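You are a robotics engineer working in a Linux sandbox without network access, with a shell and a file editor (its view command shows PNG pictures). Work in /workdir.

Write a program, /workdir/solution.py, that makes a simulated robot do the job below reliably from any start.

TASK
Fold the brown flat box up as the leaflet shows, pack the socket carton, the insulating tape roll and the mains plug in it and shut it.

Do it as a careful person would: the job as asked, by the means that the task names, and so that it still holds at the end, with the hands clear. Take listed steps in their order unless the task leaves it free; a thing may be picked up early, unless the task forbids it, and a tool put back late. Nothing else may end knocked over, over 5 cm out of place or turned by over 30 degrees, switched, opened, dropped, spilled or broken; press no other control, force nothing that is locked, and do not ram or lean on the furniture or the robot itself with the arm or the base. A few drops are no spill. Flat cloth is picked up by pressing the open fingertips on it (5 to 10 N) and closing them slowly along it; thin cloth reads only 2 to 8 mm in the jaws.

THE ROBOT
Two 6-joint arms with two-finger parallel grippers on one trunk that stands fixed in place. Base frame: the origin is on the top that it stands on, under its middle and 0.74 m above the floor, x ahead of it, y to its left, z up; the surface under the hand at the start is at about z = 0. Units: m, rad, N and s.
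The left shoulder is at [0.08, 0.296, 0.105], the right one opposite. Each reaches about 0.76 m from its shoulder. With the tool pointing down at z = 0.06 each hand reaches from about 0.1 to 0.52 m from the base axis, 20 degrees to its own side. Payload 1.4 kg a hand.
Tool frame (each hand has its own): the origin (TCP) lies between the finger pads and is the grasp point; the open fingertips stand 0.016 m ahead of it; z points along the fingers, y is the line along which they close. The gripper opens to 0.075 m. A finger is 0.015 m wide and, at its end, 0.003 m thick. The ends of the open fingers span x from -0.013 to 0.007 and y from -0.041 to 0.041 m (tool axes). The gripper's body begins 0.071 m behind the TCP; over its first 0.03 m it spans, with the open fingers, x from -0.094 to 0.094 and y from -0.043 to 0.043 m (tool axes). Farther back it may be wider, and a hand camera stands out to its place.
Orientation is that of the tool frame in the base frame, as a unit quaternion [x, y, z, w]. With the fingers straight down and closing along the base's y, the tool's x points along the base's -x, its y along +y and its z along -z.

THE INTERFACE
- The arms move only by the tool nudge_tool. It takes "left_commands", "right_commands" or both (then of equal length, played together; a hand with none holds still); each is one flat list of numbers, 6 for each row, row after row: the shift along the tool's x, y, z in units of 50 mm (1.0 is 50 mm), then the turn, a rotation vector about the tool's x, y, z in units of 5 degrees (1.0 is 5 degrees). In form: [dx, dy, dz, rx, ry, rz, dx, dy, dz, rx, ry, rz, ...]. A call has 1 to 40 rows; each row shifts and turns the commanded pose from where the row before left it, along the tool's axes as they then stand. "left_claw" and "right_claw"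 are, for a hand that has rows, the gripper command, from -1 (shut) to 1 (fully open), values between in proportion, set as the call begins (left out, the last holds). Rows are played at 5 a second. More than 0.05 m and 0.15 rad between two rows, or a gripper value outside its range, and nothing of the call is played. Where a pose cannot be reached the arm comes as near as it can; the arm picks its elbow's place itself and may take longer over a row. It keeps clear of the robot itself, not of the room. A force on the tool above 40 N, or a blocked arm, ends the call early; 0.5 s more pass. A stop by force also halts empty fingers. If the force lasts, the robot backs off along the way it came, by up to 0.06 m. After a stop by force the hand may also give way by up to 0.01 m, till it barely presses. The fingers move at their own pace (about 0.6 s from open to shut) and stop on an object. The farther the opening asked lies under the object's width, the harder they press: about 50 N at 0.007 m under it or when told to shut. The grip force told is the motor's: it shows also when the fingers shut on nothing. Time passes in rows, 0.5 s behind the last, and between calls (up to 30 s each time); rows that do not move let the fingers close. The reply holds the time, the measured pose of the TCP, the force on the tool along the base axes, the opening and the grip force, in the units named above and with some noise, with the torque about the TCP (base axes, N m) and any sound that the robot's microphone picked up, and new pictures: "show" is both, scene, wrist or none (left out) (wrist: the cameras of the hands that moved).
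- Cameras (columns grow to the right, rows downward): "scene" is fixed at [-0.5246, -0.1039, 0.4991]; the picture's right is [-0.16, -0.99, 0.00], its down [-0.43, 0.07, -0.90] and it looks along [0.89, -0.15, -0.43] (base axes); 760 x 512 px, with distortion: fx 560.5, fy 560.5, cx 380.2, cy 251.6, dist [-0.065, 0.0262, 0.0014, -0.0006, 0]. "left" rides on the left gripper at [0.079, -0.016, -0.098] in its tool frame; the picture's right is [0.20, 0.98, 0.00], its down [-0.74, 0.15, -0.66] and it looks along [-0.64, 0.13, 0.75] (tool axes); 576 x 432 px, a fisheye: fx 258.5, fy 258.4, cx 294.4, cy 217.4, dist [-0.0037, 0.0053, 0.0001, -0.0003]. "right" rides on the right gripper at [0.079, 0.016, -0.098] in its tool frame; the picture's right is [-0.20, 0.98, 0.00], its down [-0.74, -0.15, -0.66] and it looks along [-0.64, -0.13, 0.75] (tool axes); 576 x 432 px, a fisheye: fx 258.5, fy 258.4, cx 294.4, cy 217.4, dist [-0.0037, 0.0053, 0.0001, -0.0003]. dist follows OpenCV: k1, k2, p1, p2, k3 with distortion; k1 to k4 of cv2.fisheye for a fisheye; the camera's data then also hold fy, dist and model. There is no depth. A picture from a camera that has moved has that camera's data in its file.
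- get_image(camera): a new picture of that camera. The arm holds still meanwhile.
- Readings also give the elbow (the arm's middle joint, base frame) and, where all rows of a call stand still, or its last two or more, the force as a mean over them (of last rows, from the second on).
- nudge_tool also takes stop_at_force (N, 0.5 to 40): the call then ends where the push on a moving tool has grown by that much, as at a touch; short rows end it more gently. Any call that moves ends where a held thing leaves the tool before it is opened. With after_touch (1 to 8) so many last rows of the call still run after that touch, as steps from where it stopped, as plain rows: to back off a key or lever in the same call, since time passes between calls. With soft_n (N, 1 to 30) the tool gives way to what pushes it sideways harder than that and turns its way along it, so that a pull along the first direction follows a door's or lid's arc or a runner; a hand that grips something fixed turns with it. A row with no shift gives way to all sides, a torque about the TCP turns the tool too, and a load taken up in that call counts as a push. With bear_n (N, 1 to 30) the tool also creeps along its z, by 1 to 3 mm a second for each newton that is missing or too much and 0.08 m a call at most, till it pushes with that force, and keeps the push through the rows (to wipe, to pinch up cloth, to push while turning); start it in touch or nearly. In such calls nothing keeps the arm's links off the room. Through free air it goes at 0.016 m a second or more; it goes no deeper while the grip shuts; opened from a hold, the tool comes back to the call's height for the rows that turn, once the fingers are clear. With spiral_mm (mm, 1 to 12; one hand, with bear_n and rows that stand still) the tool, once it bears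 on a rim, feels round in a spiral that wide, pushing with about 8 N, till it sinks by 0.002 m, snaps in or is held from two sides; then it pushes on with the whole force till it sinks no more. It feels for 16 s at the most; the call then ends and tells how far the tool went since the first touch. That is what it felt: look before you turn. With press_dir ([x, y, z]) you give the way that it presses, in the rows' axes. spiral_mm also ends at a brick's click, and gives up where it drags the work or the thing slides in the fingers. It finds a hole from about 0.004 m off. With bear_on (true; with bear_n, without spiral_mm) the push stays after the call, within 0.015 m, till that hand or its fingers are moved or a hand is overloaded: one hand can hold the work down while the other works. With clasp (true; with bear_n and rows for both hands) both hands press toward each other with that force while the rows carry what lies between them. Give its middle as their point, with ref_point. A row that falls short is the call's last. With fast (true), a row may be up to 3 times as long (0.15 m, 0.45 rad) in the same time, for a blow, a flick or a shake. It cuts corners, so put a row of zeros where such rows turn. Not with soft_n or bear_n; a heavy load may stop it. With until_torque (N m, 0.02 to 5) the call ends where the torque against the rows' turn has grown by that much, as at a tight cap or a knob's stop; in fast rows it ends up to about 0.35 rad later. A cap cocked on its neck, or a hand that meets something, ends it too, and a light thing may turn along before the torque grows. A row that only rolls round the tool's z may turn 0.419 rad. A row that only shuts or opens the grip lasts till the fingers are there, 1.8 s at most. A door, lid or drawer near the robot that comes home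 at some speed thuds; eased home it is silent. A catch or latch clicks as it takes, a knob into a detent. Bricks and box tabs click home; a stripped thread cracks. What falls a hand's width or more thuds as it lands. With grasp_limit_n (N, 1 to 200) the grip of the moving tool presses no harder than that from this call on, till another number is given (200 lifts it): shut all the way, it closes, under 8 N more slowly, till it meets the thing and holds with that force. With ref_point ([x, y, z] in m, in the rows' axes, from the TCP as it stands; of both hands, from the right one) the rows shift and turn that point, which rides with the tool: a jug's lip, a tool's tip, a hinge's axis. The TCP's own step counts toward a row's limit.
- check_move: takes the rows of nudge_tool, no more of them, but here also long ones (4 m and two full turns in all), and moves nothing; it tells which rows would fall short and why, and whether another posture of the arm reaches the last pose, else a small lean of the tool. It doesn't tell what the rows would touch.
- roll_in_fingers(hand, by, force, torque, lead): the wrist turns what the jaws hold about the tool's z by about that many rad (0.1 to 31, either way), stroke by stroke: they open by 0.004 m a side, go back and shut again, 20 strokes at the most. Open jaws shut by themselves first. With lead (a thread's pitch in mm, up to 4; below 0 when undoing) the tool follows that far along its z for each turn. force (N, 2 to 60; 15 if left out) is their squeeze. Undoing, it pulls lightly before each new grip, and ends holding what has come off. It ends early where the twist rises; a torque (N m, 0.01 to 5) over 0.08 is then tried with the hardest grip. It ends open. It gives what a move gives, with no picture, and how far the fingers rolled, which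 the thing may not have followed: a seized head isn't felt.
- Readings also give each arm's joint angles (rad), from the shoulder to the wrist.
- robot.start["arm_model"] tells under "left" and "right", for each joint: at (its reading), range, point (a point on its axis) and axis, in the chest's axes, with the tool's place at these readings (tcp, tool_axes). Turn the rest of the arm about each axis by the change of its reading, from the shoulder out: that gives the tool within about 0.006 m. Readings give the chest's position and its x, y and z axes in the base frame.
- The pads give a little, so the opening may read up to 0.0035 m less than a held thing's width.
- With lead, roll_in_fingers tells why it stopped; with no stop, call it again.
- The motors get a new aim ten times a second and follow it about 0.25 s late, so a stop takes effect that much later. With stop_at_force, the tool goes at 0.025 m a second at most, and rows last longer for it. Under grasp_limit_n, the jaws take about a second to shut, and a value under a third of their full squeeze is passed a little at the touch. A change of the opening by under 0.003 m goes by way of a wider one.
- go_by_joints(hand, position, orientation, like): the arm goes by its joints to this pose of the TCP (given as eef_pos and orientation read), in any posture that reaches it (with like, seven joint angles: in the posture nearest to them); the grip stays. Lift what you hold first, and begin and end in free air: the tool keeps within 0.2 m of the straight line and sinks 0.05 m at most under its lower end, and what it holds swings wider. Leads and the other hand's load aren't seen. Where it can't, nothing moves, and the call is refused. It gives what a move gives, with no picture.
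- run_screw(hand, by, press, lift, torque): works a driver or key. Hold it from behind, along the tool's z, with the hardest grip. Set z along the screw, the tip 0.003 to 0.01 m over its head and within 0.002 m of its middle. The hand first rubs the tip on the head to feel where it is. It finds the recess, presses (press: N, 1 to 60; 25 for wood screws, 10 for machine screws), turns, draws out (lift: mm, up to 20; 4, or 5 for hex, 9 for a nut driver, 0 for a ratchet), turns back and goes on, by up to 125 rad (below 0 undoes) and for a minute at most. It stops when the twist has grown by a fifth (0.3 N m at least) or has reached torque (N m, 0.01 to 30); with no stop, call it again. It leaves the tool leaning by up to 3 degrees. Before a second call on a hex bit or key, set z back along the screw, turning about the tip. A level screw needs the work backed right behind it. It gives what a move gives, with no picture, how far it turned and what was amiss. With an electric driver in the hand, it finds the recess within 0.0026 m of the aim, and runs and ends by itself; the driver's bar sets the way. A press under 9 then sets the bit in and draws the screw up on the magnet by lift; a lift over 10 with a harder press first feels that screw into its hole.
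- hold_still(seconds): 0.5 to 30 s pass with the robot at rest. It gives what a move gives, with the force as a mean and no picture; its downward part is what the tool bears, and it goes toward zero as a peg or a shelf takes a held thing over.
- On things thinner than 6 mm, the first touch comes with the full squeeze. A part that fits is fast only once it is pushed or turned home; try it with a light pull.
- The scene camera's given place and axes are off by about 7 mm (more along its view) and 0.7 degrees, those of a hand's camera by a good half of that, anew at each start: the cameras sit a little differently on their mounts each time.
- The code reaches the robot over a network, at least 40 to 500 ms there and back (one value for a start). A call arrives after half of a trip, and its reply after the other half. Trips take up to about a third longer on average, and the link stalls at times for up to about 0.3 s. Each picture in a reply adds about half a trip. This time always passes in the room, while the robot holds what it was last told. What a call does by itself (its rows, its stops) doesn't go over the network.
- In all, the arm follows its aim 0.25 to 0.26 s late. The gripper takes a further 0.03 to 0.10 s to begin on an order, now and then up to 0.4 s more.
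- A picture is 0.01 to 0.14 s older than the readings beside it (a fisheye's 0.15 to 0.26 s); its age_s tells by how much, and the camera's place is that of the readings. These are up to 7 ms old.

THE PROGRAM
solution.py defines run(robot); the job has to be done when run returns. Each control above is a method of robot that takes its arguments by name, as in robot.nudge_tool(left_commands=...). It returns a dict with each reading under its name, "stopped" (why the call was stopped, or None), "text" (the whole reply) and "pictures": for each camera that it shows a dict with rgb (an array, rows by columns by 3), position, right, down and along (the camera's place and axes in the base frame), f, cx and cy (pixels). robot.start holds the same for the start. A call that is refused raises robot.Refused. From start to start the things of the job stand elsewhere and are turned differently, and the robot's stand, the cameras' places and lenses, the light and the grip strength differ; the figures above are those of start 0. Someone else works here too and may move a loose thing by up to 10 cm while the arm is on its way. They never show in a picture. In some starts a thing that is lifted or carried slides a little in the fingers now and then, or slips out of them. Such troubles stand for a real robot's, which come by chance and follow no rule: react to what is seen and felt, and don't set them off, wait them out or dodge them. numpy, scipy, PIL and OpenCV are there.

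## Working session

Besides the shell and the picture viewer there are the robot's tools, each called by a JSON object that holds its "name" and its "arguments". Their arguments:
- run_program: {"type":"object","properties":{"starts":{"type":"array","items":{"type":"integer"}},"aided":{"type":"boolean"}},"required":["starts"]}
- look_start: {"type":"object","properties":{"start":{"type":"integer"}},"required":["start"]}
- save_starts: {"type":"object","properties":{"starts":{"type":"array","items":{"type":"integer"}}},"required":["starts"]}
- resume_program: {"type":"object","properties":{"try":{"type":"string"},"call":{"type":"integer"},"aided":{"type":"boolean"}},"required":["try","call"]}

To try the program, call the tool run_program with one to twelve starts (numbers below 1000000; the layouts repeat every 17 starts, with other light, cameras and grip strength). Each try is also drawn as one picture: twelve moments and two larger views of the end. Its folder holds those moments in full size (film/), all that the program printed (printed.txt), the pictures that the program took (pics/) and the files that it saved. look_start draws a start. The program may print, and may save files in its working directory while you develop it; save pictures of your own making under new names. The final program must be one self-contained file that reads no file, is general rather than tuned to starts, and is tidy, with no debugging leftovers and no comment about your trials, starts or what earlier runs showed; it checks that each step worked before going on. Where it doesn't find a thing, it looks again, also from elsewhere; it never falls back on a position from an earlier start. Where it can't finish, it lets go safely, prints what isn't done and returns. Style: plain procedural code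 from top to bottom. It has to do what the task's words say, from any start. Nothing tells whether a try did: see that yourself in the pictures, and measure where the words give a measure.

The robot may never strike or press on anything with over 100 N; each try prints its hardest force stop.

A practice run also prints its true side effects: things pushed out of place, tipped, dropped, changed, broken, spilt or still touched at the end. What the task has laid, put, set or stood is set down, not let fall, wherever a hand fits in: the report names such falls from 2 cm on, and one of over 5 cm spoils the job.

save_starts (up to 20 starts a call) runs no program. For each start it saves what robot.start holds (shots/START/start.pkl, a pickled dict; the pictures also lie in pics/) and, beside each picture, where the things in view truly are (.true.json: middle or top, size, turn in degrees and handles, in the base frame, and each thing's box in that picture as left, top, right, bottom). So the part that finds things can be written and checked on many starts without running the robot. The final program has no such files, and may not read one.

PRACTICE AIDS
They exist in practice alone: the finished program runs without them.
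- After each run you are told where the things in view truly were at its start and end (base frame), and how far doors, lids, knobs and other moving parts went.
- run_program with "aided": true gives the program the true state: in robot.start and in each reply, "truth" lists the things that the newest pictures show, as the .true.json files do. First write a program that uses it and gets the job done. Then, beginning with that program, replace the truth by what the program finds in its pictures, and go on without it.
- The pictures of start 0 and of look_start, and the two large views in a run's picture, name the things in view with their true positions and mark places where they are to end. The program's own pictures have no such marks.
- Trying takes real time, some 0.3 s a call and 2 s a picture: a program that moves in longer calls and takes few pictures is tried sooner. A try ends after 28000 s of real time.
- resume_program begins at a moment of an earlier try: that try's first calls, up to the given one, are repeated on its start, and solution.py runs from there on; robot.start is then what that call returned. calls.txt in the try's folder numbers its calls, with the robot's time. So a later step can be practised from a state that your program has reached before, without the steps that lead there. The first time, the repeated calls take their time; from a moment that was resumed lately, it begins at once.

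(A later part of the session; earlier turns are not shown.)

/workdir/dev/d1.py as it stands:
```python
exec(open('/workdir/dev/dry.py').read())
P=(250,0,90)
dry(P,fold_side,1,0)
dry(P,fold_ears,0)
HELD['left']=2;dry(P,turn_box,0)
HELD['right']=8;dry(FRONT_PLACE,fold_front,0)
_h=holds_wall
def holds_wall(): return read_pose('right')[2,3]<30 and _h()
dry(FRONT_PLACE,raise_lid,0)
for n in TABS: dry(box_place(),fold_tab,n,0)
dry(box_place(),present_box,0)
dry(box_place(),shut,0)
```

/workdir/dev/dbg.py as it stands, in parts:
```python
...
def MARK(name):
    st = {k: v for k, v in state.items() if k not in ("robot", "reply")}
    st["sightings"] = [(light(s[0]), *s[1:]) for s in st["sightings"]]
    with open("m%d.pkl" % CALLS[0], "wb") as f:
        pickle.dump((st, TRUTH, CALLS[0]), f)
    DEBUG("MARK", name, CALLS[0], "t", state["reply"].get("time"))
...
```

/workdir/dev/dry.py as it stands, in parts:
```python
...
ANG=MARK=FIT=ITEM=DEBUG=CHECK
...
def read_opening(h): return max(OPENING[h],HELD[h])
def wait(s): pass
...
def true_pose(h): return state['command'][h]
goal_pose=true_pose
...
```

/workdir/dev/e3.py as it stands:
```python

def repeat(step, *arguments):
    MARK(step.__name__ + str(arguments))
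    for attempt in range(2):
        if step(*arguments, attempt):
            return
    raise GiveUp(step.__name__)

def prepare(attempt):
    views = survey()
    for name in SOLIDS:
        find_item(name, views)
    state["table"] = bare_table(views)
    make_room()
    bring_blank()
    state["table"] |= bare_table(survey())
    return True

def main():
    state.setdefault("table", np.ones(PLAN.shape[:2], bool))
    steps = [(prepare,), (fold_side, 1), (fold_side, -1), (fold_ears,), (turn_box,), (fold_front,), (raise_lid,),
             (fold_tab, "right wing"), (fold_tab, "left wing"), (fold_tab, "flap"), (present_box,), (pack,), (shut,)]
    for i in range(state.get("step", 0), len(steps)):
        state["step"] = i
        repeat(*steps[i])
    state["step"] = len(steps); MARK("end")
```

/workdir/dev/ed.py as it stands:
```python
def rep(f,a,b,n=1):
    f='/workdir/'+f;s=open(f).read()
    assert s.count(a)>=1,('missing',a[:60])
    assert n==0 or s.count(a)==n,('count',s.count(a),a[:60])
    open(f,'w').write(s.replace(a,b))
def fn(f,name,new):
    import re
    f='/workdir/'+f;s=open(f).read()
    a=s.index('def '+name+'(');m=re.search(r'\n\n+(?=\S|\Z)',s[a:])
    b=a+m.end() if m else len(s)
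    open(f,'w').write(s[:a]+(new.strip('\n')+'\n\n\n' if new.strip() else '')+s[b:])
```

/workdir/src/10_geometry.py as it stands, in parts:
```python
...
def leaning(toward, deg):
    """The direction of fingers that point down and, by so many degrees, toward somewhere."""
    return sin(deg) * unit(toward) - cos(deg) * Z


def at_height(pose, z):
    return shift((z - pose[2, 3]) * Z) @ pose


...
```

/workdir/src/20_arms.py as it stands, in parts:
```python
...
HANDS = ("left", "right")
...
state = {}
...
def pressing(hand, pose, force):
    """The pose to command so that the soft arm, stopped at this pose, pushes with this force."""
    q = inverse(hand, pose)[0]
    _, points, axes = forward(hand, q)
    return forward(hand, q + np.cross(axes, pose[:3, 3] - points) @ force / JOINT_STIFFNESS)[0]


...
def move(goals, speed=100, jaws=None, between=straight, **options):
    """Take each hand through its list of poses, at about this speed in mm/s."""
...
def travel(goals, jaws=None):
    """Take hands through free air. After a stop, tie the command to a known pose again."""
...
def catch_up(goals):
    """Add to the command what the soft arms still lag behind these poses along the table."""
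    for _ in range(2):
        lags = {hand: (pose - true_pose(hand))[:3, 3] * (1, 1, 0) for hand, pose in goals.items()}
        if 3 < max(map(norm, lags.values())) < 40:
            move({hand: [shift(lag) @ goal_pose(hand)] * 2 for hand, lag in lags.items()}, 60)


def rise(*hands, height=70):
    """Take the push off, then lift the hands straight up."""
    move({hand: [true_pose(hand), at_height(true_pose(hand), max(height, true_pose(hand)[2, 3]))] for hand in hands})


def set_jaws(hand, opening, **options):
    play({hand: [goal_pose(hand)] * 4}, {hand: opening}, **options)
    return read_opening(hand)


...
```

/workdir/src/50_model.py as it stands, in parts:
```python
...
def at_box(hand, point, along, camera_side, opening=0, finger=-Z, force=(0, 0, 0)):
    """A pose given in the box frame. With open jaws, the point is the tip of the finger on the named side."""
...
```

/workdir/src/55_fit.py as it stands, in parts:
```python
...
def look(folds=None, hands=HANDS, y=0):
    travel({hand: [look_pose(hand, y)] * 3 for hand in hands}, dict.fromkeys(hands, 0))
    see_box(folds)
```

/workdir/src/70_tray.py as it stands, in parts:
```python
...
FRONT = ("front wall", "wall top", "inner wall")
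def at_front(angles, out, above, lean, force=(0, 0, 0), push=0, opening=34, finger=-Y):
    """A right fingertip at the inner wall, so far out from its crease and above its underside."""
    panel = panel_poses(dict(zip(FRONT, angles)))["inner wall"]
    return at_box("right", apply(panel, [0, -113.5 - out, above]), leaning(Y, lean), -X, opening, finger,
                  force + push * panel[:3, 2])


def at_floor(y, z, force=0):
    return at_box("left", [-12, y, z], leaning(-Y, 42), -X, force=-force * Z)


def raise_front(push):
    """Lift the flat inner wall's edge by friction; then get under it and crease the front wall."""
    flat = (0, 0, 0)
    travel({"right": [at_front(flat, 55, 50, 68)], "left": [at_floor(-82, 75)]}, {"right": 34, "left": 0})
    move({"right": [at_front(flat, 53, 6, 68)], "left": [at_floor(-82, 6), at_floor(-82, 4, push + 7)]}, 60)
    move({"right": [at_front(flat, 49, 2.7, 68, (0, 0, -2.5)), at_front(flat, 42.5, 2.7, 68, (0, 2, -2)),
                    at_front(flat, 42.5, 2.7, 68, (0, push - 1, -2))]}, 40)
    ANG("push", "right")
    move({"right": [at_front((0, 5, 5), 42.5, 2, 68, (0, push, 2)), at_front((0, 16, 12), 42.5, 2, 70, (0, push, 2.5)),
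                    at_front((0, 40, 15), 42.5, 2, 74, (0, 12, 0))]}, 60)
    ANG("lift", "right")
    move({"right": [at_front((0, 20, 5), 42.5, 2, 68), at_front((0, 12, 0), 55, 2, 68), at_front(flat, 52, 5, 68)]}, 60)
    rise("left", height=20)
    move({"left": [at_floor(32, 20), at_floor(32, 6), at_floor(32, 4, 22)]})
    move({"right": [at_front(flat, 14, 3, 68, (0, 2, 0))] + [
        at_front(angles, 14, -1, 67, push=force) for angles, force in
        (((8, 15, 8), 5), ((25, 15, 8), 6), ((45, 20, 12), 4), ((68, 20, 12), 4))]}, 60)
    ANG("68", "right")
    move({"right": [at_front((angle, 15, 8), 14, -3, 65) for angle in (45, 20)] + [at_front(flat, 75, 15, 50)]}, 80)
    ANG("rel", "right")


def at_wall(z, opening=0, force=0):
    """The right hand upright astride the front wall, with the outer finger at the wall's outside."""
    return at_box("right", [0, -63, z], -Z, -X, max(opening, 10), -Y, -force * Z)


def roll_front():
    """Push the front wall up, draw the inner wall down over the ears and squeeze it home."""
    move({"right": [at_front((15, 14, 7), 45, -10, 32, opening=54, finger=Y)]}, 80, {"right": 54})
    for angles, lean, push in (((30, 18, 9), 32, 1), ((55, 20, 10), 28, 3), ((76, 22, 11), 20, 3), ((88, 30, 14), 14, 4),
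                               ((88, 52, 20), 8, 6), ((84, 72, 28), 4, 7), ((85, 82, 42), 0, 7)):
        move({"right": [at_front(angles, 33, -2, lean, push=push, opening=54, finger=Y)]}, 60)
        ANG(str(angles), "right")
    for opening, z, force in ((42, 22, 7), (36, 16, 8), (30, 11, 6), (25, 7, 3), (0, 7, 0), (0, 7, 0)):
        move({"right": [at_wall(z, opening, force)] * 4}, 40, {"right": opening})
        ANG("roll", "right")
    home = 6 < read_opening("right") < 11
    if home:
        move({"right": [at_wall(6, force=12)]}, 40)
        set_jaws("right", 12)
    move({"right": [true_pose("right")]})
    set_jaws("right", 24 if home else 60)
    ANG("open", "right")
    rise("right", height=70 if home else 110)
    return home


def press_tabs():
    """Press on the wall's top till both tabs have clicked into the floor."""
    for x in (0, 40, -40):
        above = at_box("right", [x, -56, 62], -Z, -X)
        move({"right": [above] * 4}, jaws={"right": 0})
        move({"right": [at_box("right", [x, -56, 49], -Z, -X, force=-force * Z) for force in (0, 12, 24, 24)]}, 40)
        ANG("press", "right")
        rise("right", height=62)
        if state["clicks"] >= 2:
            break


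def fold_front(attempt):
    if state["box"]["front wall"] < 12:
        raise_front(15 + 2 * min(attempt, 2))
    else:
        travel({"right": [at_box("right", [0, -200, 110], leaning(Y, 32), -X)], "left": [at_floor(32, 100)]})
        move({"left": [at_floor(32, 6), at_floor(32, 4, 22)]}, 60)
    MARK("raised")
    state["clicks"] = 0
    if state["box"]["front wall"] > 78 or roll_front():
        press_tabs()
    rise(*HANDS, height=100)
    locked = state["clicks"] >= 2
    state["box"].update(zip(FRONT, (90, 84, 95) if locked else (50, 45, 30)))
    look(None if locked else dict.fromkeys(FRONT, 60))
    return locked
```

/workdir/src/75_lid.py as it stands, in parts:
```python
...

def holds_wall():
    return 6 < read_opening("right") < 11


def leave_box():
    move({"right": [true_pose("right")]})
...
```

```bash
cd /workdir && for r in 029 030 031 032; do echo $r; grep -E "roll|\(.*\) r|click|lift|68|rel|off|25 r" runs/${r}*/log.txt | cut -c1-130 | tail -17; done; head -8 runs/033*/log.txt | cut -c1-130;  head -4 runs/035*/log.txt | cut -c1-130; cut -c1-130 runs/036*/log.txt | head; cut -c1-130 runs/037*/log.txt | head -8
```

```text
029
142 lift r[-1 -124 63.7] F[5 -11 -2] o34.0 | wt=43 iw=25 
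143 off r[0 -158 23.1] F[-1 -1 4] o34.0 | wt=19 iw=9 
145 rel r[-1 -136 32.4] F[-1 3 1] o34.0 | wt=35 iw=9 
148 (10, 45, 12) r[3 -112 70.1] F[2 -2 1] o34.1 | fw=11 wt=55 iw=13 
149 (35, 50, 14) r[-2 -81 93.5] F[6 -5 -1] o33.9 | fw=-0 wt=35 iw=7 
150 (62, 55, 16) r[-3 -47 83.4] F[1 -2 -1] o33.9 |  
151 (76, 70, 22) r[-1 -33 52.1] F[3 -0 -0] o33.9 |  
152 (88, 80, 26) r[-1 -30 30.5] F[-3 -2 -1] o33.9 |  
153 (90, 90, 45) r[2 -43 14.4] F[-5 -5 -0] o33.9 |  
155 rel r[0 -109 71.5] F[-4 2 0] o33.9 |  
030
152 lift r[1 -124 56.5] F[2 -6 -4] o33.8 | fw=17 wt=54 iw=11 
153 off r[0 -159 22.2] F[0 0 2] o34.0 | fw=4 wt=35 iw=9 ([0.282, -0.058, 0.002], 1.0, 1)
155 rel r[-1 -136 31.7] F[-6 5 2] o34.0 | fw=13 wt=37 iw=9 ([0.282, -0.058, 0.002], 1.0, 1)
158 (10, 45, 12) r[2 -113 67.1] F[-2 -1 -3] o34.1 | fw=31 wt=47 bw=3 ([0.282, -0.058, 0.004], 1.0, 3)
159 (35, 50, 14) r[1 -84 88.4] F[2 -5 -4] o34.0 | Rs=78 Rf=77 fw=49 wt=56 iw=12 bw=1 ([0.282, -0.058, 0.001], 1.0, 0)
160 (62, 55, 16) r[-1 -49 83.6] F[-4 -4 -2] o34.1 | Rs=76 Lf=83 Rf=82 fw=67 wt=64 iw=14 
161 (76, 70, 22) r[-0 -26 65.5] F[-3 -1 4] o33.6 | Ls=82 Rs=82 Lf=103 Rf=104 fw=84 wt=68 iw=19 
162 (88, 80, 26) r[-0 -21 39.8] F[-4 -3 2] o33.7 | Ls=90 Rs=89 Lf=93 Rf=90 fw=88 wt=92 iw=21 
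163 (90, 90, 45) r[0 -29 21.1] F[2 2 3] o33.7 | Lf=90 wt=96 iw=38 
165 rel r[2 -107 75.3] F[-2 2 1] o33.8 | Ls=82 Rs=82 Lf=82 Rf=75 fw=22 wt=44 iw=16 ([0.282, -0.059, 0.001], 1.0, 0)
MARK front1 168 t 313.5
MARK front 168 t 313.5
031
149 (5, 55, 14) r[-0 -131 37.7] F[-0 -3 2] o48.1 | Ls=77 Rs=82 Lf=82 Rf=75 Lb=88 Rb=88 wt=73 iw=18 
150 (30, 62, 16) r[-2 -101 54.1] F[-4 -3 -2] o48.2 | fw=7 wt=54 iw=12 
151 (55, 65, 18) r[-3 -88 52.8] F[4 -3 1] o48.2 | wt=68 iw=15 
152 (72, 72, 22) r[-5 -86 37.3] F[-0 -5 -2] o48.3 | fw=2 wt=73 
153 (86, 78, 28) r[-7 -88 21.5] F[-3 -6 -1] o48.3 | wt=67 
154 (90, 88, 40) r[-5 -92 12.8] F[-1 -2 1] o48.2 | wt=64 
155 roll r[-6 -85 15.8] F[1 -9 0] o43.0 | fw=12 wt=74 
156 roll r[-6 -89 14.7] F[2 -6 3] o35.5 | fw=10 wt=77 
157 roll r[-5 -93 13.4] F[3 -5 2] o27.2 | fw=7 wt=80 
158 roll r[-5 -97 10.9] F[2 -5 2] o18.5 | fw=3 wt=85 
159 roll r[-6 -105 10.5] F[4 -6 3] o2.0 | fw=1 wt=89 iw=13 
160 roll r[-6 -105 10.5] F[4 -6 2] o2.0 |  
032
143 off r[-0 -158 22.7] F[-0 -1 4] o34.0 | wt=17 iw=9 
146 25 r[1 -108 56.6] F[1 -2 -4] o34.0 | fw=29 wt=24 iw=11 
147 68 r[1 -70 78.5] F[-6 2 1] o34.0 | Rs=76 Rf=82 fw=66 wt=25 
148 rel r[1 -175 30.8] F[3 -1 -1] o34.0 | Rf=75 fw=22 wt=14 iw=7 
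150 (30, 18, 9) r[-2 -141 37.0] F[1 -3 -0] o48.0 | fw=34 wt=19 iw=10 
151 (50, 24, 12) r[-2 -114 57.8] F[2 -3 -4] o48.0 | Rs=75 Rf=78 fw=57 wt=21 
152 (66, 34, 20) r[-2 -89 63.3] F[-2 -5 1] o48.0 | Lf=85 Rf=84 fw=74 wt=26 iw=13 
153 (70, 55, 25) r[-2 -71 57.2] F[-0 -3 7] o47.8 | Lf=89 Rf=91 fw=85 wt=34 iw=17 
154 (74, 72, 26) r[-3 -60 51.2] F[-4 -5 4] o47.8 | Rs=77 Lf=106 Rf=105 fw=93 wt=41 iw=21 
155 (86, 78, 28) r[-3 -58 49.8] F[-1 -7 9] o48.1 | Lf=108 Rf=109 wt=46 iw=25 ([0.278, -0.042, 0.001], 0.0, 0)
156 (90, 88, 40) r[-3 -58 48.4] F[-4 -7 16] o47.9 | Ls=79 Rs=79 iw=32 ([0.278, -0.041, 0.001], 0.0, 0)
157 roll r[-3 -54 48.1] F[2 -6 17] o41.5 | Ls=83 Rs=83 wt=50 iw=41 ([0.278, -0.042, 0.001], 0.0, 0)
158 roll r[-3 -51 46.4] F[2 -3 18] o34.4 | wt=52 
159 roll r[-2 -48 45.9] F[1 -2 20] o26.2 | Ls=85 Rs=85 fw=92 wt=54 
160 roll r[-2 -50 45.9] F[1 -1 22] o19.9 | wt=56 iw=38 
161 roll r[-2 -53 47.0] F[1 -1 22] o0.0 | Rf=106 wt=66 iw=24 
162 roll r[-2 -53 46.9] F[0 0 22] o0.0 |  
171 hold l[-15 37 -1.7] F[-1 5 24] o0.0 | Ls=82 Rs=82 Lf=82 Rf=81 Lb=88 Rb=88 fw=52 wt=42 iw=20 ([0.278, -0.037, 0.001], 0.0, 0)
173 (52, 42, 20) r[-1 -101 64.1] F[-1 -2 -0] o47.9 |  
174 (62, 60, 26) r[-3 -83 54.9] F[1 -2 2] o47.9 | fw=59 wt=59 iw=26 
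175 (66, 78, 32) r[-2 -69 46.2] F[0 -1 4] o47.9 | Lf=91 Rf=92 fw=69 wt=68 iw=30 
176 (80, 82, 34) r[-2 -54 41.0] F[-4 -3 3] o47.9 | Ls=86 Rs=86 Lf=111 Rf=111 fw=87 
177 (88, 88, 42) r[-2 -51 37.8] F[3 0 12] o48.0 | Ls=89 Rs=89 Lf=116 Rf=116 fw=92 
MARK front2 177 t 316.0
178 roll r[-2 -44 34.4] F[-0 -3 8] o42.0 | Ls=92 Rs=88 Lf=106 Rf=92 fw=90 wt=73 iw=38 
178 roll r[-1 -58 8.2] F[-5 -4 -2] o26.1 | Ls=89 Rs=89 Lf=90 Rf=90 Lb=87 Rb=88 fw=88 wt=86 iw=72 ([0.282, -0.043, 0.004], 0.0, 1)
179 roll r[-1 -60 8.7] F[-7 -4 -2] o8.9 | fw=90 wt=71 iw=109 ([0.282, -0.037, 0.005], 0.0, 1)
180 roll r[-1 -60 8.8] F[-2 -1 -3] o8.9 |  
181 roll r[-1 -60 8.8] F[-2 -1 -3] o8.9 |  
178 o 8 52.4 r[-4 -61 4.7] F[-0 0 -0] o8.5 | Ls=88 Rs=88 Lf=90 Rf=90 Lb=87 Rb=88 fw=90 wt=72 iw=108 ([0.281, -0.034, 0.003], 0.0, 
179 o 8 52.7 r[-4 -61 4.7] F[-1 0 -0] o8.5 |  
180 o 11.2 0.0 r[-3 -61 4.8] F[0 1 0] o11.2 | wt=70 ([0.282, -0.036, 0.002], 0.0, 0)
   ? left [-45. -56.  60.] other hand -4
   ? left [-45. -56.  50.] other hand -4
182 over l[-42 -67 152.3] F[-4 5 0] o0.1 |  
   ? left [-45. -56.  48.] other hand -4
183 press l[-41 -68 142.5] F[-1 3 6] o0.1 |  ([0.283, -0.037, 0.002], 0.0, 0)
   ? left [-45. -56.  48.] other hand -3
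184 press l[-41 -69 137.6] F[-0 5 13] o0.1 | wt=72 iw=106 ([0.283, -0.04, 0.002], 0.0, 0)
196 free | Ls=88 Rs=88 Lf=90 Rf=90 Lb=87 Rb=88 fw=90 wt=72 iw=106 
198 press r[-0 -56 52.2] F[-6 -4 -1] o0.2 |  
199 press r[-1 -58 47.5] F[4 4 7] o0.2 | wt=78 iw=101 
   ! 200 [('heard', 'click, click')]
200 press r[-1 -58 46.2] F[0 2 16] o0.2 | wt=81 iw=98 
201 press r[-3 -59 43.8] F[1 2 24] o0.2 | wt=84 iw=95 
204 after |  
208 done |  
```

```bash
cd /workdir/dev && python3 - <<'EOF'
from ed import *
f='src/70_tray.py'
fn(f,'at_floor','''
def at_floor(y, z, force=0, lean=42):
    return at_box("left", [-12, y, z], leaning(-Y, lean), -X, force=-force * Z)


def hold_floor():
    move({"left": [at_floor(25, 25), at_floor(32, 6), at_floor(32, 4, 22)]})
''')
rep(f,'''    move({"left": [at_floor(32, 20), at_floor(32, 6), at_floor(32, 4, 22)]})
''','''    hold_floor()
''')
rep(f,'''def at_wall(z,''','''def crease_top():
    """With a left fingertip keeping the front wall low, bend the inner wall over, so that it later clears the ears."""
    rise("left", height=25)
    move({"left": [at_floor(-60, 25, lean=50), at_floor(-80, 14, lean=50)],
          "right": [at_front((18, 12, 4), 30, -8, 55, opening=0)]}, jaws={"right": 0})
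    for bend, lean, push in (((25, 8), 55, 2), ((45, 13), 55, 3), ((65, 18), 50, 4), ((84, 25), 40, 5)):
        move({"left": [at_floor(-80, 13, 7, 50)], "right": [at_front((26, *bend), 30, -2, lean, push=push, opening=0)]}, 60)
        ANG(str(bend), *HANDS)
    wait(6)
    move({"right": [at_front((24, *bend), 30, -5, 45, opening=0) for bend in ((65, 18), (45, 12), (25, 8))],
          "left": [at_floor(-80, 14, lean=50)] * 2 + [at_floor(-60, 25, lean=50)]}, 60)
    ANG("creased", *HANDS)


def at_wall(z,''')
fn(f,'roll_front','''
def roll_front():
    """Push the front wall up, draw the inner wall down over the ears and squeeze the two together."""
    move({"right": [at_front((22, 28, 8), 26, -10, 32, opening=44, finger=Y)] * 2}, 80, {"right": 44})
    for angles, lean, push in (((34, 45, 10), 32, 1), ((50, 54, 12), 28, 3), ((66, 64, 15), 20, 3), ((79, 72, 19), 10, 4),
                               ((85, 85, 24), 3, 7), ((87, 90, 40), 0, 9)):
        move({"right": [at_front(angles, 26, -2, lean, push=push, opening=44, finger=Y)]}, 60)
        ANG(str(angles), "right")
    if true_pose("right")[2, 3] > 42:
        return False
    for opening, z, force in ((35, 24, 10), (31, 16, 9), (27, 10, 6), (22, 7, 2), (0, 7, 0), (0, 7, 0)):
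        move({"right": [at_wall(z, opening, force)] * 4}, 40, {"right": opening})
        ANG("roll", "right")
    if not holds_wall():
        return False
    move({"right": [at_wall(6, force=12), at_wall(6)]}, 40)
    set_jaws("right", 12)
    set_jaws("right", 24)
    ANG("open", "right")
    rise("right", height=62)
    return set_jaws("right", 0) < 1
''')
fn(f,'press_tabs','''
def press_tabs():
    """Press on the wall's top till both tabs have clicked into the floor."""
    for x in (0, 40, -40):
        above = at_box("right", [x, -57, 60], -Z, -X)
        move({"right": [above]})
        catch_up({"right": above})
        top = at_height(goal_pose("right"), 49)
        move({"right": [pressing("right", top, -force * Z) for force in (0, 6)]}, 40)
        if true_pose("right")[2, 3] < 42:
            return
        move({"right": [pressing("right", top, -force * Z) for force in (15, 24, 24)]}, 40)
        ANG("press", "right")
        if state["clicks"] >= 2 or true_pose("right")[2, 3] < 38:
            return
        rise("right", height=60)
''')
fn(f,'fold_front','''
def fold_front(attempt):
    box = state["box"]
    state["clicks"] = 0
    if box["front wall"] < 12:
        raise_front(15 + 2 * min(attempt, 2))
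    else:
        travel({"right": [at_box("right", [0, -200, z], leaning(Y, 40), -X) for z in (130, 50)], "left": [at_floor(25, 100)]})
    MARK("raised")
    if box["wall top"] + box["inner wall"] < 35:
        move({"left": [at_floor(25, 25)]})
        crease_top()
    hold_floor()
    MARK("creased")
    if box["front wall"] > 78 or roll_front():
        press_tabs()
    locked = state["clicks"] >= 2
    move({"right": [true_pose("right")] * 4}, jaws={"right": 0 if locked else 60})
    rise("right", height=105)
    rise("left", height=100)
    box.update(zip(FRONT, (90, 84, 95) if locked else (50, 45, 25)))
    look(None if locked else dict.fromkeys(FRONT, 60))
    return locked
''')
rep(f,'''    rise("left", height=25)
    move({"left": [at_floor(-60''','''    move({"left": [at_floor(-60''')
fn('src/75_lid.py','holds_wall','')
rep(f,'def roll_front():','''def holds_wall():
    return 6 < read_opening("right") < 11


def roll_front():''')
EOF
sed -i 's/^_h=holds_wall/HELD["right"]=8;_h=holds_wall/' d1.py; python3 d1.py | grep -A8 fold_front | head -12; cd .. && ./mk dev/e3.py runs/054_start0/m200.pkl
```

```text
fold_front (0,) (280, -38, 0)
   t 65
raise_lid (0,) (280, -38, 0)
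   t 26
fold_tab ('right wing', 0) [ 305. -170.   -3.]
   t 21
fold_tab ('left wing', 0) [ 300. -140.   28.]
   fold_tab:77 lbase=97@1 of 25
   t 22
```

{"name": "resume_program", "arguments": {"try": "054_start0", "call": 200, "aided": true}}

```text
start 0: the program ran to its end; ended at 520 s after 48 calls; force stops 0; side effects: none; picture: runs/055_start0/film.png
truly, at the start (base frame, m): brown flat box middle [0.294, -0.321, 0.002], turned -137.0 degrees; socket carton middle [0.055, -0.102, 0.013], turned 111.0 degrees; brown flat box inside top [0.295, -0.322, 0.003], turned -137.0 degrees; insulating tape roll middle [0.526, -0.588, 0.009], turned 90.0 degrees; mains plug middle [0.586, -0.346, 0.01], turned 153.0 degrees; brown flat box left back ear middle [0.435, -0.304, 0.002], turned to 0.0 degrees (shut 90.0, open 0.0); brown flat box left side middle [0.378, -0.243, 0.002], turned to 0.0 degrees (shut 90.0, open 0.0); brown flat box back wall middle [0.352, -0.382, 0.002], turned to -0.0 degrees (shut 90.0, open 0.0); brown flat box left lid wing middle [0.483, -0.372, 0.002], turned to 0.0 degrees (shut 90.0, open 0.0); brown flat box left front ear middle [0.319, -0.18, 0.002], turned to -0.0 degrees (shut 90.0, open 0.0); brown flat box lid middle [0.405, -0.44, 0.002], turned to -0.0 degrees (shut 90.0, open 0.0); brown flat box front wall middle [0.237, -0.259, 0.002], turned to -0.0 degrees (shut 90.0, open 0.0); brown flat box wall top middle [0.219, -0.24, 0.002], turned to -0.0 degrees (shut 90.0, open 0.0); brown flat box lid flap middle [0.456, -0.495, 0.002], turned to 0.0 degrees (shut 90.0, open 0.0); brown flat box right back ear middle [0.268, -0.46, 0.002], turned to 0.0 degrees (shut 90.0, open 0.0); brown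 flat box inner wall middle [0.202, -0.221, 0.002], turned to 0.0 degrees (shut 90.0, open 0.0)
truly, at the end (base frame, m): brown flat box middle [0.288, -0.028, 0.002], turned 2.0 degrees; socket carton middle [0.217, 0.343, 0.013], turned 142.0 degrees; brown flat box inside top [0.288, -0.027, 0.003], turned 2.0 degrees; insulating tape roll middle [0.526, -0.588, 0.009], turned 90.0 degrees; mains plug middle [0.586, -0.346, 0.01], turned 153.0 degrees; brown flat box inner wall middle [0.292, -0.121, 0.059], turned to 4.7 degrees (shut 90.0, open 0.0); brown flat box left back ear middle [0.216, 0.027, 0.027], turned to 89.8 degrees (shut 90.0, open 0.0); brown flat box left front ear middle [0.224, -0.092, 0.028], turned to 84.4 degrees (shut 90.0, open 0.0); brown flat box wall top middle [0.292, -0.124, 0.034], turned to 54.0 degrees (shut 90.0, open 0.0); brown flat box left side middle [0.193, -0.032, 0.024], turned to 82.1 degrees (shut 90.0, open 0.0); brown flat box front wall middle [0.291, -0.107, 0.016], turned to 39.4 degrees (shut 90.0, open 0.0); brown flat box back wall middle [0.285, 0.056, 0.002], turned to 0.0 degrees (shut 90.0, open 0.0); brown flat box left lid wing middle [0.178, 0.133, 0.002], turned to 0.1 degrees (shut 90.0, open 0.0); brown flat box lid middle [0.281, 0.135, 0.002], turned to -0.1 degrees (shut 90.0, open 0.0); brown flat box right back ear middle [0.355, 0.032, 0.027], turned to 91.8 degrees (shut 90.0, open 0.0); brown flat box right front ear middle [0.357, -0.086, 0.028], turned to 85.5 degrees (shut 90.0, open 0.0)
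truly, parts that move: brown flat box left back ear turns from 90 (shut) to 0 (open) degrees: 0 at the start, -1.2 to 151.7 on the way, 89.8 at the end; brown flat box left side turns from 90 (shut) to 0 (open) degrees: 0 at the start, 0 to 90.1 on the way, 82.1 at the end; brown flat box back wall turns from 90 (shut) to 0 (open) degrees: -0 at the start, -0.2 to 1.1 on the way, 0 at the end; brown flat box left lid wing turns from 90 (shut) to 0 (open) degrees: 0 at the start, 0 to 0.1 on the way, 0.1 at the end; brown flat box left front ear turns from 90 (shut) to 0 (open) degrees: -0 at the start, -1.2 to 143.2 on the way, 84.4 at the end; brown flat box lid turns from 90 (shut) to 0 (open) degrees: -0 at the start, -0.1 to 0.3 on the way, -0.1 at the end; brown flat box front wall turns from 90 (shut) to 0 (open) degrees: -0 at the start, -0.1 to 72.4 on the way, 39.4 at the end; brown flat box wall top turns from 90 (shut) to 0 (open) degrees: -0 at the start, -0 to 94.7 on the way, 54 at the end
```

```bash
cd /workdir && ./lg | cut -c1-170 | head -150
```

```text
== 055_start0
MARK fold_front() 200 t 433.2
203 push r[-4 -145 18.9] F[-0 -11 0] o34.5 | Ls=79 Rs=82 Lf=84 Rf=85 Lb=90 Rb=92  
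204 lift r[-4 -118 66.9] F[-2 2 1] o34.0 | wt=12 iw=2  
208 68 r[0 -71 79.5] F[3 -3 -0] o34.2 | fw=66 wt=20 iw=6  
209 rel r[-4 -176 29.0] F[2 -2 -2] o34.0 | fw=22 wt=11 iw=3  
MARK raised 209 t 457.2
212 (25, 8) l[-11 -79 10.0] F[1 0 7] o0.2 r[-2 -123 49.1] F[-1 -1 -4] o0.2 | wt=27 iw=10  
213 (45, 13) l[-11 -79 11.0] F[0 3 7] o0.2 r[-2 -111 56.7] F[6 -6 -1] o0.2 | fw=27 wt=36 iw=14  
214 (65, 18) l[-11 -79 11.1] F[1 2 8] o0.2 r[-1 -96 57.2] F[4 -5 -0] o0.2 | wt=58  
215 (84, 25) l[-11 -79 11.1] F[2 1 6] o0.2 r[-2 -81 51.2] F[7 -5 2] o0.2 | wt=85  
217 creased l[-11 -63 24.2] F[4 -5 -1] o0.2 r[-2 -127 49.1] F[5 -1 -1] o0.2 | wt=49 iw=5  
MARK creased 218 t 477.1
220 (34, 45, 10) r[-2 -121 48.9] F[-0 -2 -3] o43.2 | fw=34  
221 (50, 54, 12) r[-2 -97 57.6] F[1 -2 -2] o43.2 | fw=50 wt=58  
222 (66, 64, 15) r[-3 -78 57.5] F[-5 -5 -1] o43.4 | fw=60 wt=71 iw=7  
223 (79, 72, 19) r[-3 -67 53.8] F[-2 -4 2] o43.4 | Lf=90 Rf=87 fw=68 wt=81 iw=9  
224 (85, 85, 24) r[-3 -62 44.5] F[-1 -4 6] o43.4 | Ls=90 Rs=90 Lf=96 Rf=93 fw=70 wt=95 iw=13  
225 (87, 90, 40) r[-3 -63 44.0] F[-3 -4 11] o43.4 | iw=16  
232 fit [280.  -36.2   1.2] err [-2.2 -1.2 -0.1] fw=41(37) wt=34(53) iw=23(4)
MARK raised 233 t 499.6
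MARK creased 234 t 502.4
236 (34, 45, 10) r[-3 -120 49.2] F[2 -1 -2] o44.5 | Ls=82 Rs=82 Lf=84 Rf=86 fw=37 wt=53 iw=4  
237 (50, 54, 12) r[-4 -95 58.8] F[-1 -3 -0] o44.2 | fw=52 wt=59  
238 (66, 64, 15) r[-4 -76 57.4] F[4 -2 0] o44.2 | fw=61 wt=72 iw=7  
239 (79, 72, 19) r[-4 -64 52.8] F[-6 -5 -1] o44.2 | Lf=89 Rf=90 fw=70 wt=82 iw=9  
240 (85, 85, 24) r[-4 -62 43.9] F[-2 -3 5] o44.2 | Ls=90 Rs=90 Lf=93 Rf=95 fw=72 wt=94 iw=14  
241 (87, 90, 40) r[-4 -63 43.7] F[3 1 14] o44.2 | iw=16  
248 fit [280.6 -36.2   1.2] err [-1.6 -1.2 -0.1] fw=41(39) wt=36(54) iw=25(5)
Traceback (most recent call last):
  File "solution.py", line 1529, in run
    main()
    ~~~~^^
  File "solution.py", line 1558, in main
    repeat(*steps[i])
    ~~~~~~^^^^^^^^^^^
  File "solution.py", line 1540, in repeat
    raise GiveUp(step.__name__)
<run_path>.GiveUp: fold_front
```

```bash
cd /workdir/dev && python3 - <<'EOF'
from ed import *
f='src/70_tray.py'
s=open('/workdir/'+f).read()
a=s.index('    for angles, lean, push in (((34, 45, 10)');b=s.index('        move({"right": [at_wall(z, opening, force)]')
rep(f,s[a:b],'''    for angles, lean, opening, push, inward in (
            ((34, 48, 6), 32, 44, 1, 0), ((52, 56, 7), 28, 44, 3, 0), ((68, 66, 8), 24, 44, 3, 1),
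            ((80, 76, 10), 22, 44, 3, 2), ((86, 88, 14), 20, 44, 4, 3), ((87, 90, 16), 18, 34, 5, 5),
            ((88, 92, 30), 11, 34, 9, 6), ((88, 92, 45), 4, 34, 9, 6)):
        move({"right": [at_front(angles, 26, -2, lean, inward * Y, push, opening, Y)] * 2}, 60, {"right": opening})
        ANG(str(angles), "right")
    if true_pose("right")[2, 3] > 39:
        return False
    for opening, z, force in ((31, 16, 9), (27, 10, 6), (22, 7, 2), (0, 7, 0), (0, 7, 0)):
''')
EOF
cd .. && ./mk dev/e3.py runs/054_start0/m200.pkl
```

```text
(no output)
```

{"name": "resume_program", "arguments": {"try": "054_start0", "call": 200, "aided": true}}

```text
start 0: the program ran to its end; ended at 534 s after 57 calls; force stops 0; side effects: none; picture: runs/056_start0/film.png
truly, at the start (base frame, m): brown flat box middle [0.294, -0.321, 0.002], turned -137.0 degrees; socket carton middle [0.055, -0.102, 0.013], turned 111.0 degrees; brown flat box inside top [0.295, -0.322, 0.003], turned -137.0 degrees; insulating tape roll middle [0.526, -0.588, 0.009], turned 90.0 degrees; mains plug middle [0.586, -0.346, 0.01], turned 153.0 degrees; brown flat box left back ear middle [0.435, -0.304, 0.002], turned to 0.0 degrees (shut 90.0, open 0.0); brown flat box left side middle [0.378, -0.243, 0.002], turned to 0.0 degrees (shut 90.0, open 0.0); brown flat box back wall middle [0.352, -0.382, 0.002], turned to -0.0 degrees (shut 90.0, open 0.0); brown flat box left lid wing middle [0.483, -0.372, 0.002], turned to 0.0 degrees (shut 90.0, open 0.0); brown flat box left front ear middle [0.319, -0.18, 0.002], turned to -0.0 degrees (shut 90.0, open 0.0); brown flat box lid middle [0.405, -0.44, 0.002], turned to -0.0 degrees (shut 90.0, open 0.0); brown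 flat box front wall middle [0.237, -0.259, 0.002], turned to -0.0 degrees (shut 90.0, open 0.0); brown flat box wall top middle [0.219, -0.24, 0.002], turned to -0.0 degrees (shut 90.0, open 0.0); brown flat box lid flap middle [0.456, -0.495, 0.002], turned to 0.0 degrees (shut 90.0, open 0.0); brown flat box right back ear middle [0.268, -0.46, 0.002], turned to 0.0 degrees (shut 90.0, open 0.0); brown flat box inner wall middle [0.202, -0.221, 0.002], turned to 0.0 degrees (shut 90.0, open 0.0)
truly, at the end (base frame, m): brown flat box middle [0.289, -0.028, 0.002], turned 2.0 degrees; socket carton middle [0.217, 0.343, 0.013], turned 142.0 degrees; brown flat box inside top [0.289, -0.026, 0.003], turned 2.0 degrees; insulating tape roll middle [0.526, -0.588, 0.009], turned 90.0 degrees; mains plug middle [0.586, -0.346, 0.01], turned 153.0 degrees; brown flat box inner wall middle [0.292, -0.099, 0.058], turned to 32.4 degrees (shut 90.0, open 0.0); brown flat box left back ear middle [0.217, 0.027, 0.027], turned to 89.8 degrees (shut 90.0, open 0.0); brown flat box left front ear middle [0.225, -0.092, 0.028], turned to 84.4 degrees (shut 90.0, open 0.0); brown flat box wall top middle [0.292, -0.117, 0.04], turned to 54.2 degrees (shut 90.0, open 0.0); brown flat box front wall middle [0.292, -0.104, 0.019], turned to 51.5 degrees (shut 90.0, open 0.0); brown flat box left side middle [0.194, -0.032, 0.024], turned to 82.1 degrees (shut 90.0, open 0.0); brown flat box back wall middle [0.285, 0.056, 0.002], turned to 0.1 degrees (shut 90.0, open 0.0); brown flat box left lid wing middle [0.178, 0.133, 0.002], turned to 0.1 degrees (shut 90.0, open 0.0); brown flat box lid middle [0.282, 0.135, 0.002], turned to -0.1 degrees (shut 90.0, open 0.0); brown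 flat box right back ear middle [0.356, 0.032, 0.027], turned to 91.8 degrees (shut 90.0, open 0.0); brown flat box right front ear middle [0.358, -0.086, 0.028], turned to 85.5 degrees (shut 90.0, open 0.0)
truly, parts that move: brown flat box left back ear turns from 90 (shut) to 0 (open) degrees: 0 at the start, 0 to 89.9 on the way, 89.8 at the end; brown flat box left side turns from 90 (shut) to 0 (open) degrees: 0 at the start, 0 to 91.8 on the way, 82.1 at the end; brown flat box back wall turns from 90 (shut) to 0 (open) degrees: -0 at the start, -0.2 to 0.2 on the way, 0.1 at the end; brown flat box left lid wing turns from 90 (shut) to 0 (open) degrees: 0 at the start, 0 to 0.1 on the way, 0.1 at the end; brown flat box left front ear turns from 90 (shut) to 0 (open) degrees: -0 at the start, -0 to 111.9 on the way, 84.4 at the end; brown flat box lid turns from 90 (shut) to 0 (open) degrees: -0 at the start, -0.1 to 0.1 on the way, -0.1 at the end; brown flat box front wall turns from 90 (shut) to 0 (open) degrees: -0 at the start, -0 to 91.3 on the way, 51.5 at the end; brown flat box wall top turns from 90 (shut) to 0 (open) degrees: -0 at the start, -0 to 98.4 on the way, 54.2 at the end
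```

```bash
cd /workdir && ./lg | cut -c1-170 | tail -n +13 | head -150
```

```text
MARK creased 218 t 477.3
220 (34, 48, 6) r[-2 -121 48.6] F[1 -2 -1] o43.4 | fw=33  
221 (52, 56, 7) r[-3 -96 58.7] F[-0 -1 -2] o43.4 | fw=48 wt=60  
222 (68, 66, 8) r[-5 -74 57.9] F[-1 -2 0] o43.5 | fw=58 wt=73 iw=9  
223 (80, 76, 10) r[-5 -59 51.7] F[0 -1 1] o43.5 | Lf=90 fw=68 wt=79  
224 (86, 88, 14) r[-5 -48 44.7] F[-2 -4 4] o43.7 | Ls=83 Rs=84 Lf=104 Rf=100 fw=79 iw=11  
225 (87, 90, 16) r[-5 -43 43.3] F[-0 -5 4] o34.0 | Ls=85 Rs=86 Lf=112 Rf=108 fw=91 wt=75  
226 (88, 92, 30) r[-5 -45 38.4] F[0 -2 8] o33.5 | Ls=90 Rs=90 Lf=108 wt=83 iw=13  
227 (88, 92, 45) r[-5 -46 36.2] F[-0 -1 7] o33.6 | Ls=92 Rs=92 Lf=103 Rf=100 wt=89  
228 roll r[-5 -45 34.3] F[-1 -4 15] o31.4 | Lf=102 iw=21  
229 roll r[-5 -46 33.8] F[-2 -3 15] o29.6 | Rf=97 wt=88 iw=25  
230 roll r[-5 -50 26.5] F[-0 -2 11] o22.6 | Lf=91 Rf=91 wt=98 iw=41  
231 roll r[-5 -54 26.4] F[0 -1 12] o14.7 | Ls=90 Rs=90 Rf=90 fw=89 wt=95 iw=64  
232 roll r[-5 -54 26.4] F[1 -2 11] o14.7 |   
239 fit [281.4 -36.7   1.4] err [-0.8 -1.7  0.2] fw=53(52) wt=60(54) iw=27(32)
MARK raised 240 t 510.4
MARK creased 241 t 513.2
243 (34, 48, 6) r[-2 -120 49.7] F[1 -1 -2] o44.2 | Ls=82 Rs=82 Lf=84 Rf=86 fw=51 wt=54 iw=32  
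244 (52, 56, 7) r[-5 -91 60.0] F[1 -0 -1] o44.2 |   
245 (68, 66, 8) r[-6 -69 59.5] F[-2 -3 0] o44.1 | fw=56 wt=56  
246 (80, 76, 10) r[-6 -56 53.0] F[-2 -3 2] o44.2 | fw=64 wt=63  
247 (86, 88, 14) r[-6 -56 50.3] F[-2 -7 9] o44.3 | fw=62 wt=69 iw=30  
248 (87, 90, 16) r[-6 -42 52.1] F[1 -4 11] o34.0 | Ls=84 Rs=84 Lf=102 Rf=105 fw=86 wt=66 iw=28  
249 (88, 92, 30) r[-6 -44 49.3] F[-1 -3 15] o34.0 |   
250 (88, 92, 45) r[-6 -54 45.3] F[-1 -2 12] o34.3 | Ls=86 Rs=86 Lf=87 Rf=89 fw=71 wt=71 iw=36  
257 fit [282.3 -38.    1.4] err [-0.9 -3.   0.2] fw=55(52) wt=60(54) iw=25(32)
Traceback (most recent call last):
  File "solution.py", line 1531, in run
    main()
    ~~~~^^
  File "solution.py", line 1560, in main
    repeat(*steps[i])
    ~~~~~~^^^^^^^^^^^
  File "solution.py", line 1542, in repeat
    raise GiveUp(step.__name__)
<run_path>.GiveUp: fold_front
```

```bash
cd /workdir/dev && python3 - <<'EOF'
from ed import *
f='src/70_tray.py'
s=open('/workdir/'+f).read()
a=s.index('    for angles, lean, opening, push, inward in (');b=s.index('    if not holds_wall():')
rep(f,s[a:b],'''    for angles, lean, opening, push, inward in (
            ((34, 48, 6), 32, 44, 1, 0), ((52, 56, 7), 28, 44, 3, 0), ((68, 62, 8), 24, 54, 2, 1),
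            ((80, 70, 10), 22, 66, 2, 1), ((84, 80, 10), 20, 66, 2, 1), ((85, 80, 10), 20, 50, 2, 2),
            ((86, 84, 12), 18, 35, 4, 3), ((86, 92, 25), 10, 35, 9, 1), ((85, 94, 42), 3, 35, 10, 3)):
        move({"right": [at_front(angles, 26, -2, lean, inward * Y, push, opening, Y)] * 2}, 60, {"right": opening})
        ANG(str(angles), "right")
    if true_pose("right")[2, 3] > 42:
        return False
    for opening, force in ((35, 10), (34, 16), (30, 16), (22, 8), (34, 18)):
        if true_pose("right")[2, 3] > 12:
            move({"right": [at_wall(10, opening, force)] * 3}, 40, {"right": opening})
            ANG("down", "right")
    for opening in (26, 18, 0, 0):
        move({"right": [at_wall(7, opening)] * 4}, 40, {"right": opening})
        ANG("roll", "right")
''')
EOF
cd .. && ./mk dev/e3.py runs/054_start0/m200.pkl
```

```text
(no output)
```

{"name": "resume_program", "arguments": {"try": "054_start0", "call": 200, "aided": true}}

```text
start 0: the program ran to its end; ended at 570 s after 82 calls; force stops 0; side effects: none; picture: runs/057_start0/film.png
truly, at the start (base frame, m): brown flat box middle [0.294, -0.321, 0.002], turned -137.0 degrees; socket carton middle [0.055, -0.102, 0.013], turned 111.0 degrees; brown flat box inside top [0.295, -0.322, 0.003], turned -137.0 degrees; insulating tape roll middle [0.526, -0.588, 0.009], turned 90.0 degrees; mains plug middle [0.586, -0.346, 0.01], turned 153.0 degrees; brown flat box left back ear middle [0.435, -0.304, 0.002], turned to 0.0 degrees (shut 90.0, open 0.0); brown flat box left side middle [0.378, -0.243, 0.002], turned to 0.0 degrees (shut 90.0, open 0.0); brown flat box back wall middle [0.352, -0.382, 0.002], turned to -0.0 degrees (shut 90.0, open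 0.0); brown flat box left lid wing middle [0.483, -0.372, 0.002], turned to 0.0 degrees (shut 90.0, open 0.0); brown flat box left front ear middle [0.319, -0.18, 0.002], turned to -0.0 degrees (shut 90.0, open 0.0); brown flat box lid middle [0.405, -0.44, 0.002], turned to -0.0 degrees (shut 90.0, open 0.0); brown flat box front wall middle [0.237, -0.259, 0.002], turned to -0.0 degrees (shut 90.0, open 0.0); brown flat box wall top middle [0.219, -0.24, 0.002], turned to -0.0 degrees (shut 90.0, open 0.0); brown flat box lid flap middle [0.456, -0.495, 0.002], turned to 0.0 degrees (shut 90.0, open 0.0); brown flat box right back ear middle [0.268, -0.46, 0.002], turned to 0.0 degrees (shut 90.0, open 0.0); brown flat box inner wall middle [0.202, -0.221, 0.002], turned to 0.0 degrees (shut 90.0, open 0.0)
truly, at the end (base frame, m): brown flat box middle [0.295, -0.029, 0.002], turned 2.0 degrees; socket carton middle [0.217, 0.343, 0.013], turned 142.0 degrees; brown flat box inside top [0.295, -0.027, 0.003], turned 2.0 degrees; insulating tape roll middle [0.526, -0.588, 0.009], turned 90.0 degrees; mains plug middle [0.586, -0.346, 0.01], turned 153.0 degrees; brown flat box inner wall middle [0.298, -0.096, 0.05], turned to 62.3 degrees (shut 90.0, open 0.0); brown flat box left front ear middle [0.231, -0.092, 0.028], turned to 84.9 degrees (shut 90.0, open 0.0); brown flat box left back ear middle [0.223, 0.027, 0.027], turned to 89.2 degrees (shut 90.0, open 0.0); brown flat box wall top middle [0.299, -0.118, 0.04], turned to 49.9 degrees (shut 90.0, open 0.0); brown flat box front wall middle [0.298, -0.104, 0.019], turned to 50.7 degrees (shut 90.0, open 0.0); brown flat box left side middle [0.2, -0.032, 0.024], turned to 82.1 degrees (shut 90.0,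 open 0.0); brown flat box left lid wing middle [0.185, 0.133, 0.002], turned to 0.1 degrees (shut 90.0, open 0.0); brown flat box back wall middle [0.292, 0.056, 0.002], turned to 0.0 degrees (shut 90.0, open 0.0); brown flat box lid middle [0.288, 0.135, 0.002], turned to 0.0 degrees (shut 90.0, open 0.0); brown flat box right back ear middle [0.362, 0.032, 0.027], turned to 91.2 degrees (shut 90.0, open 0.0); brown flat box right front ear middle [0.364, -0.086, 0.028], turned to 86.8 degrees (shut 90.0, open 0.0)
truly, parts that move: brown flat box left back ear turns from 90 (shut) to 0 (open) degrees: 0 at the start, 0 to 89.9 on the way, 89.2 at the end; brown flat box left side turns from 90 (shut) to 0 (open) degrees: 0 at the start, 0 to 92 on the way, 82.1 at the end; brown flat box back wall turns from 90 (shut) to 0 (open) degrees: -0 at the start, -0.2 to 0.2 on the way, 0 at the end; brown flat box left lid wing turns from 90 (shut) to 0 (open) degrees: 0 at the start, 0 to 0.1 on the way, 0.1 at the end; brown flat box left front ear turns from 90 (shut) to 0 (open) degrees: -0 at the start, -0 to 103.9 on the way, 84.9 at the end; brown flat box lid turns from 90 (shut) to 0 (open) degrees: -0 at the start, -0.1 to 0.2 on the way, 0 at the end; brown flat box front wall turns from 90 (shut) to 0 (open) degrees: -0 at the start, -0 to 90.1 on the way, 50.7 at the end; brown flat box wall top turns from 90 (shut) to 0 (open) degrees: -0 at the start, -0 to 91.4 on the way, 49.9 at the end
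```

```bash
cd /workdir && ./lg | cut -c1-170 | tail -n +16 | head -150
```

```text
222 (68, 62, 8) r[-4 -80 58.8] F[-2 -2 -1] o54.4 | fw=62 wt=64 iw=8  
223 (80, 70, 10) r[-4 -71 51.3] F[-1 -3 0] o66.3 | fw=67 wt=75 iw=11  
224 (84, 80, 10) r[-4 -64 47.9] F[-2 -3 2] o66.4 | Lf=92 Rf=89 fw=73  
225 (85, 80, 10) r[-5 -55 48.4] F[-1 -3 2] o50.2 | Ls=81 Lf=96 Rf=93 wt=79 iw=13  
226 (86, 84, 12) r[-4 -48 47.0] F[-6 -6 0] o35.6 | Ls=83 Rs=83 Lf=104 Rf=102 fw=85 wt=74  
227 (86, 92, 25) r[-4 -54 37.5] F[-1 -1 6] o35.6 | Ls=91 Rs=91 Lf=97 Rf=96 fw=80 wt=91 iw=17  
228 (85, 94, 42) r[-4 -54 38.3] F[-2 -1 10] o35.6 | iw=20  
229 down r[-5 -48 26.7] F[-1 -3 14] o35.6 | Rs=88 Lf=95 Rf=89 fw=85 wt=73 iw=57  
230 down r[-9 -48 0.7] F[-1 -0 7] o34.4 | Ls=89 Lf=89 fw=87 wt=87  
   ! 231 [('stopped', 'stopped in row 4 (right hand): the held thing left the tool; the commanded pose is now the measured one'), ('stopped in row 4 (right hand)', 'the h
231 roll r[-8 -51 2.0] F[-6 -3 0] o29.2 | iw=64  
   ! 232 [('stopped', 'stopped in row 3 (right hand): the held thing left the tool; the commanded pose is now the measured one'), ('stopped in row 3 (right hand)', 'the h
232 roll r[-6 -53 5.2] F[-2 -1 -1] o18.2 | wt=71 iw=97 off [ 3.  3. -0.] 
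233 roll r[0 -57 6.8] F[1 2 -0] o8.2 | fw=90 iw=110 off [ 8.  3. -0.] 
234 roll r[0 -57 6.8] F[1 2 -0] o8.2 |  off [ 8.  3. -0.] 
237 open r[1 -57 5.9] F[-0 0 -1] o24.1 | iw=105 off [ 8.  1. -0.] 
243 press r[-2 -62 44.7] F[-0 -0 18] o0.3 |  off [ 8.  1. -0.] tilt 1
247 press r[40 -58 45.0] F[1 1 20] o0.3 |  off [ 8.  1. -0.] 
251 press r[-39 -59 45.4] F[1 2 20] o0.3 | iw=104 off [ 8.  1. -0.] 
261 fit [287.8 -36.9   1.3] err [-1.4 -1.8  0. ] fw=92(89) wt=60(71) iw=102(104)
MARK raised 262 t 539.5
MARK creased 263 t 542.3
266 press r[-2 -59 43.6] F[-1 0 16] o0.0 | fw=47 wt=53 iw=71  
270 press r[40 -58 42.7] F[2 1 20] o0.0 | Rs=90 fw=45  
274 press r[-41 -60 43.4] F[3 0 19] o0.0 | fw=42 wt=54  
282 fit [287.6 -37.6   1.3] err [-1.6 -1.4  0. ] fw=52(51) wt=72(50) iw=39(62)
Traceback (most recent call last):
  File "solution.py", line 1535, in run
    main()
    ~~~~^^
  File "solution.py", line 1564, in main
    repeat(*steps[i])
    ~~~~~~^^^^^^^^^^^
  File "solution.py", line 1546, in repeat
    raise GiveUp(step.__name__)
<run_path>.GiveUp: fold_front
```

```bash
cd /workdir/dev && python3 - <<'EOF'
from ed import *
f='src/70_tray.py'
fn(f,'press_tabs','''
def press_tabs():
    """Press on the inner edge of the wall's top till both tabs have clicked into the floor."""
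    travel({"left": [at_floor(30, 100), at_floor(110, 100)]})
    for x, y in ((0, -53), (40, -50), (-40, -50), (0, -56)):
        above = at_box("right", [x, y, 62], -Z, -Y)
        move({"right": [above]})
        catch_up({"right": above})
        top = at_height(goal_pose("right"), 49)
        move({"right": [pressing("right", top, force) for force in ((0, 0, 0), (0, 1, -6))]}, 40)
        if true_pose("right")[2, 3] > 42:
            move({"right": [pressing("right", top, (0, 3, -force)) for force in (15, 24, 24)]}, 40)
        ANG("press", "right")
        rise("right", height=62)
        if state["clicks"] >= 2:
            return
''')
rep(f,'for z in (130, 50)]','for z in (130, 62)]')
EOF
sed -i 's/^HELD\[.right.\]=8;dry(FRONT_PLACE,fold_front,0)/HELD["right"]=8;dry(FRONT_PLACE,fold_front,0);dry(FRONT_PLACE,press_tabs)/' d1.py; python3 d1.py | grep -A6 fold_front | head -12; cd .. && ./mk dev/e3.py runs/054_start0/m200.pkl
```

```text
fold_front (0,) (280, -38, 0)
   t 68
press_tabs () (280, -38, 0)
   t 18
raise_lid (0,) (280, -38, 0)
   t 28
fold_tab ('right wing', 0) [ 305. -170.   -3.]
```

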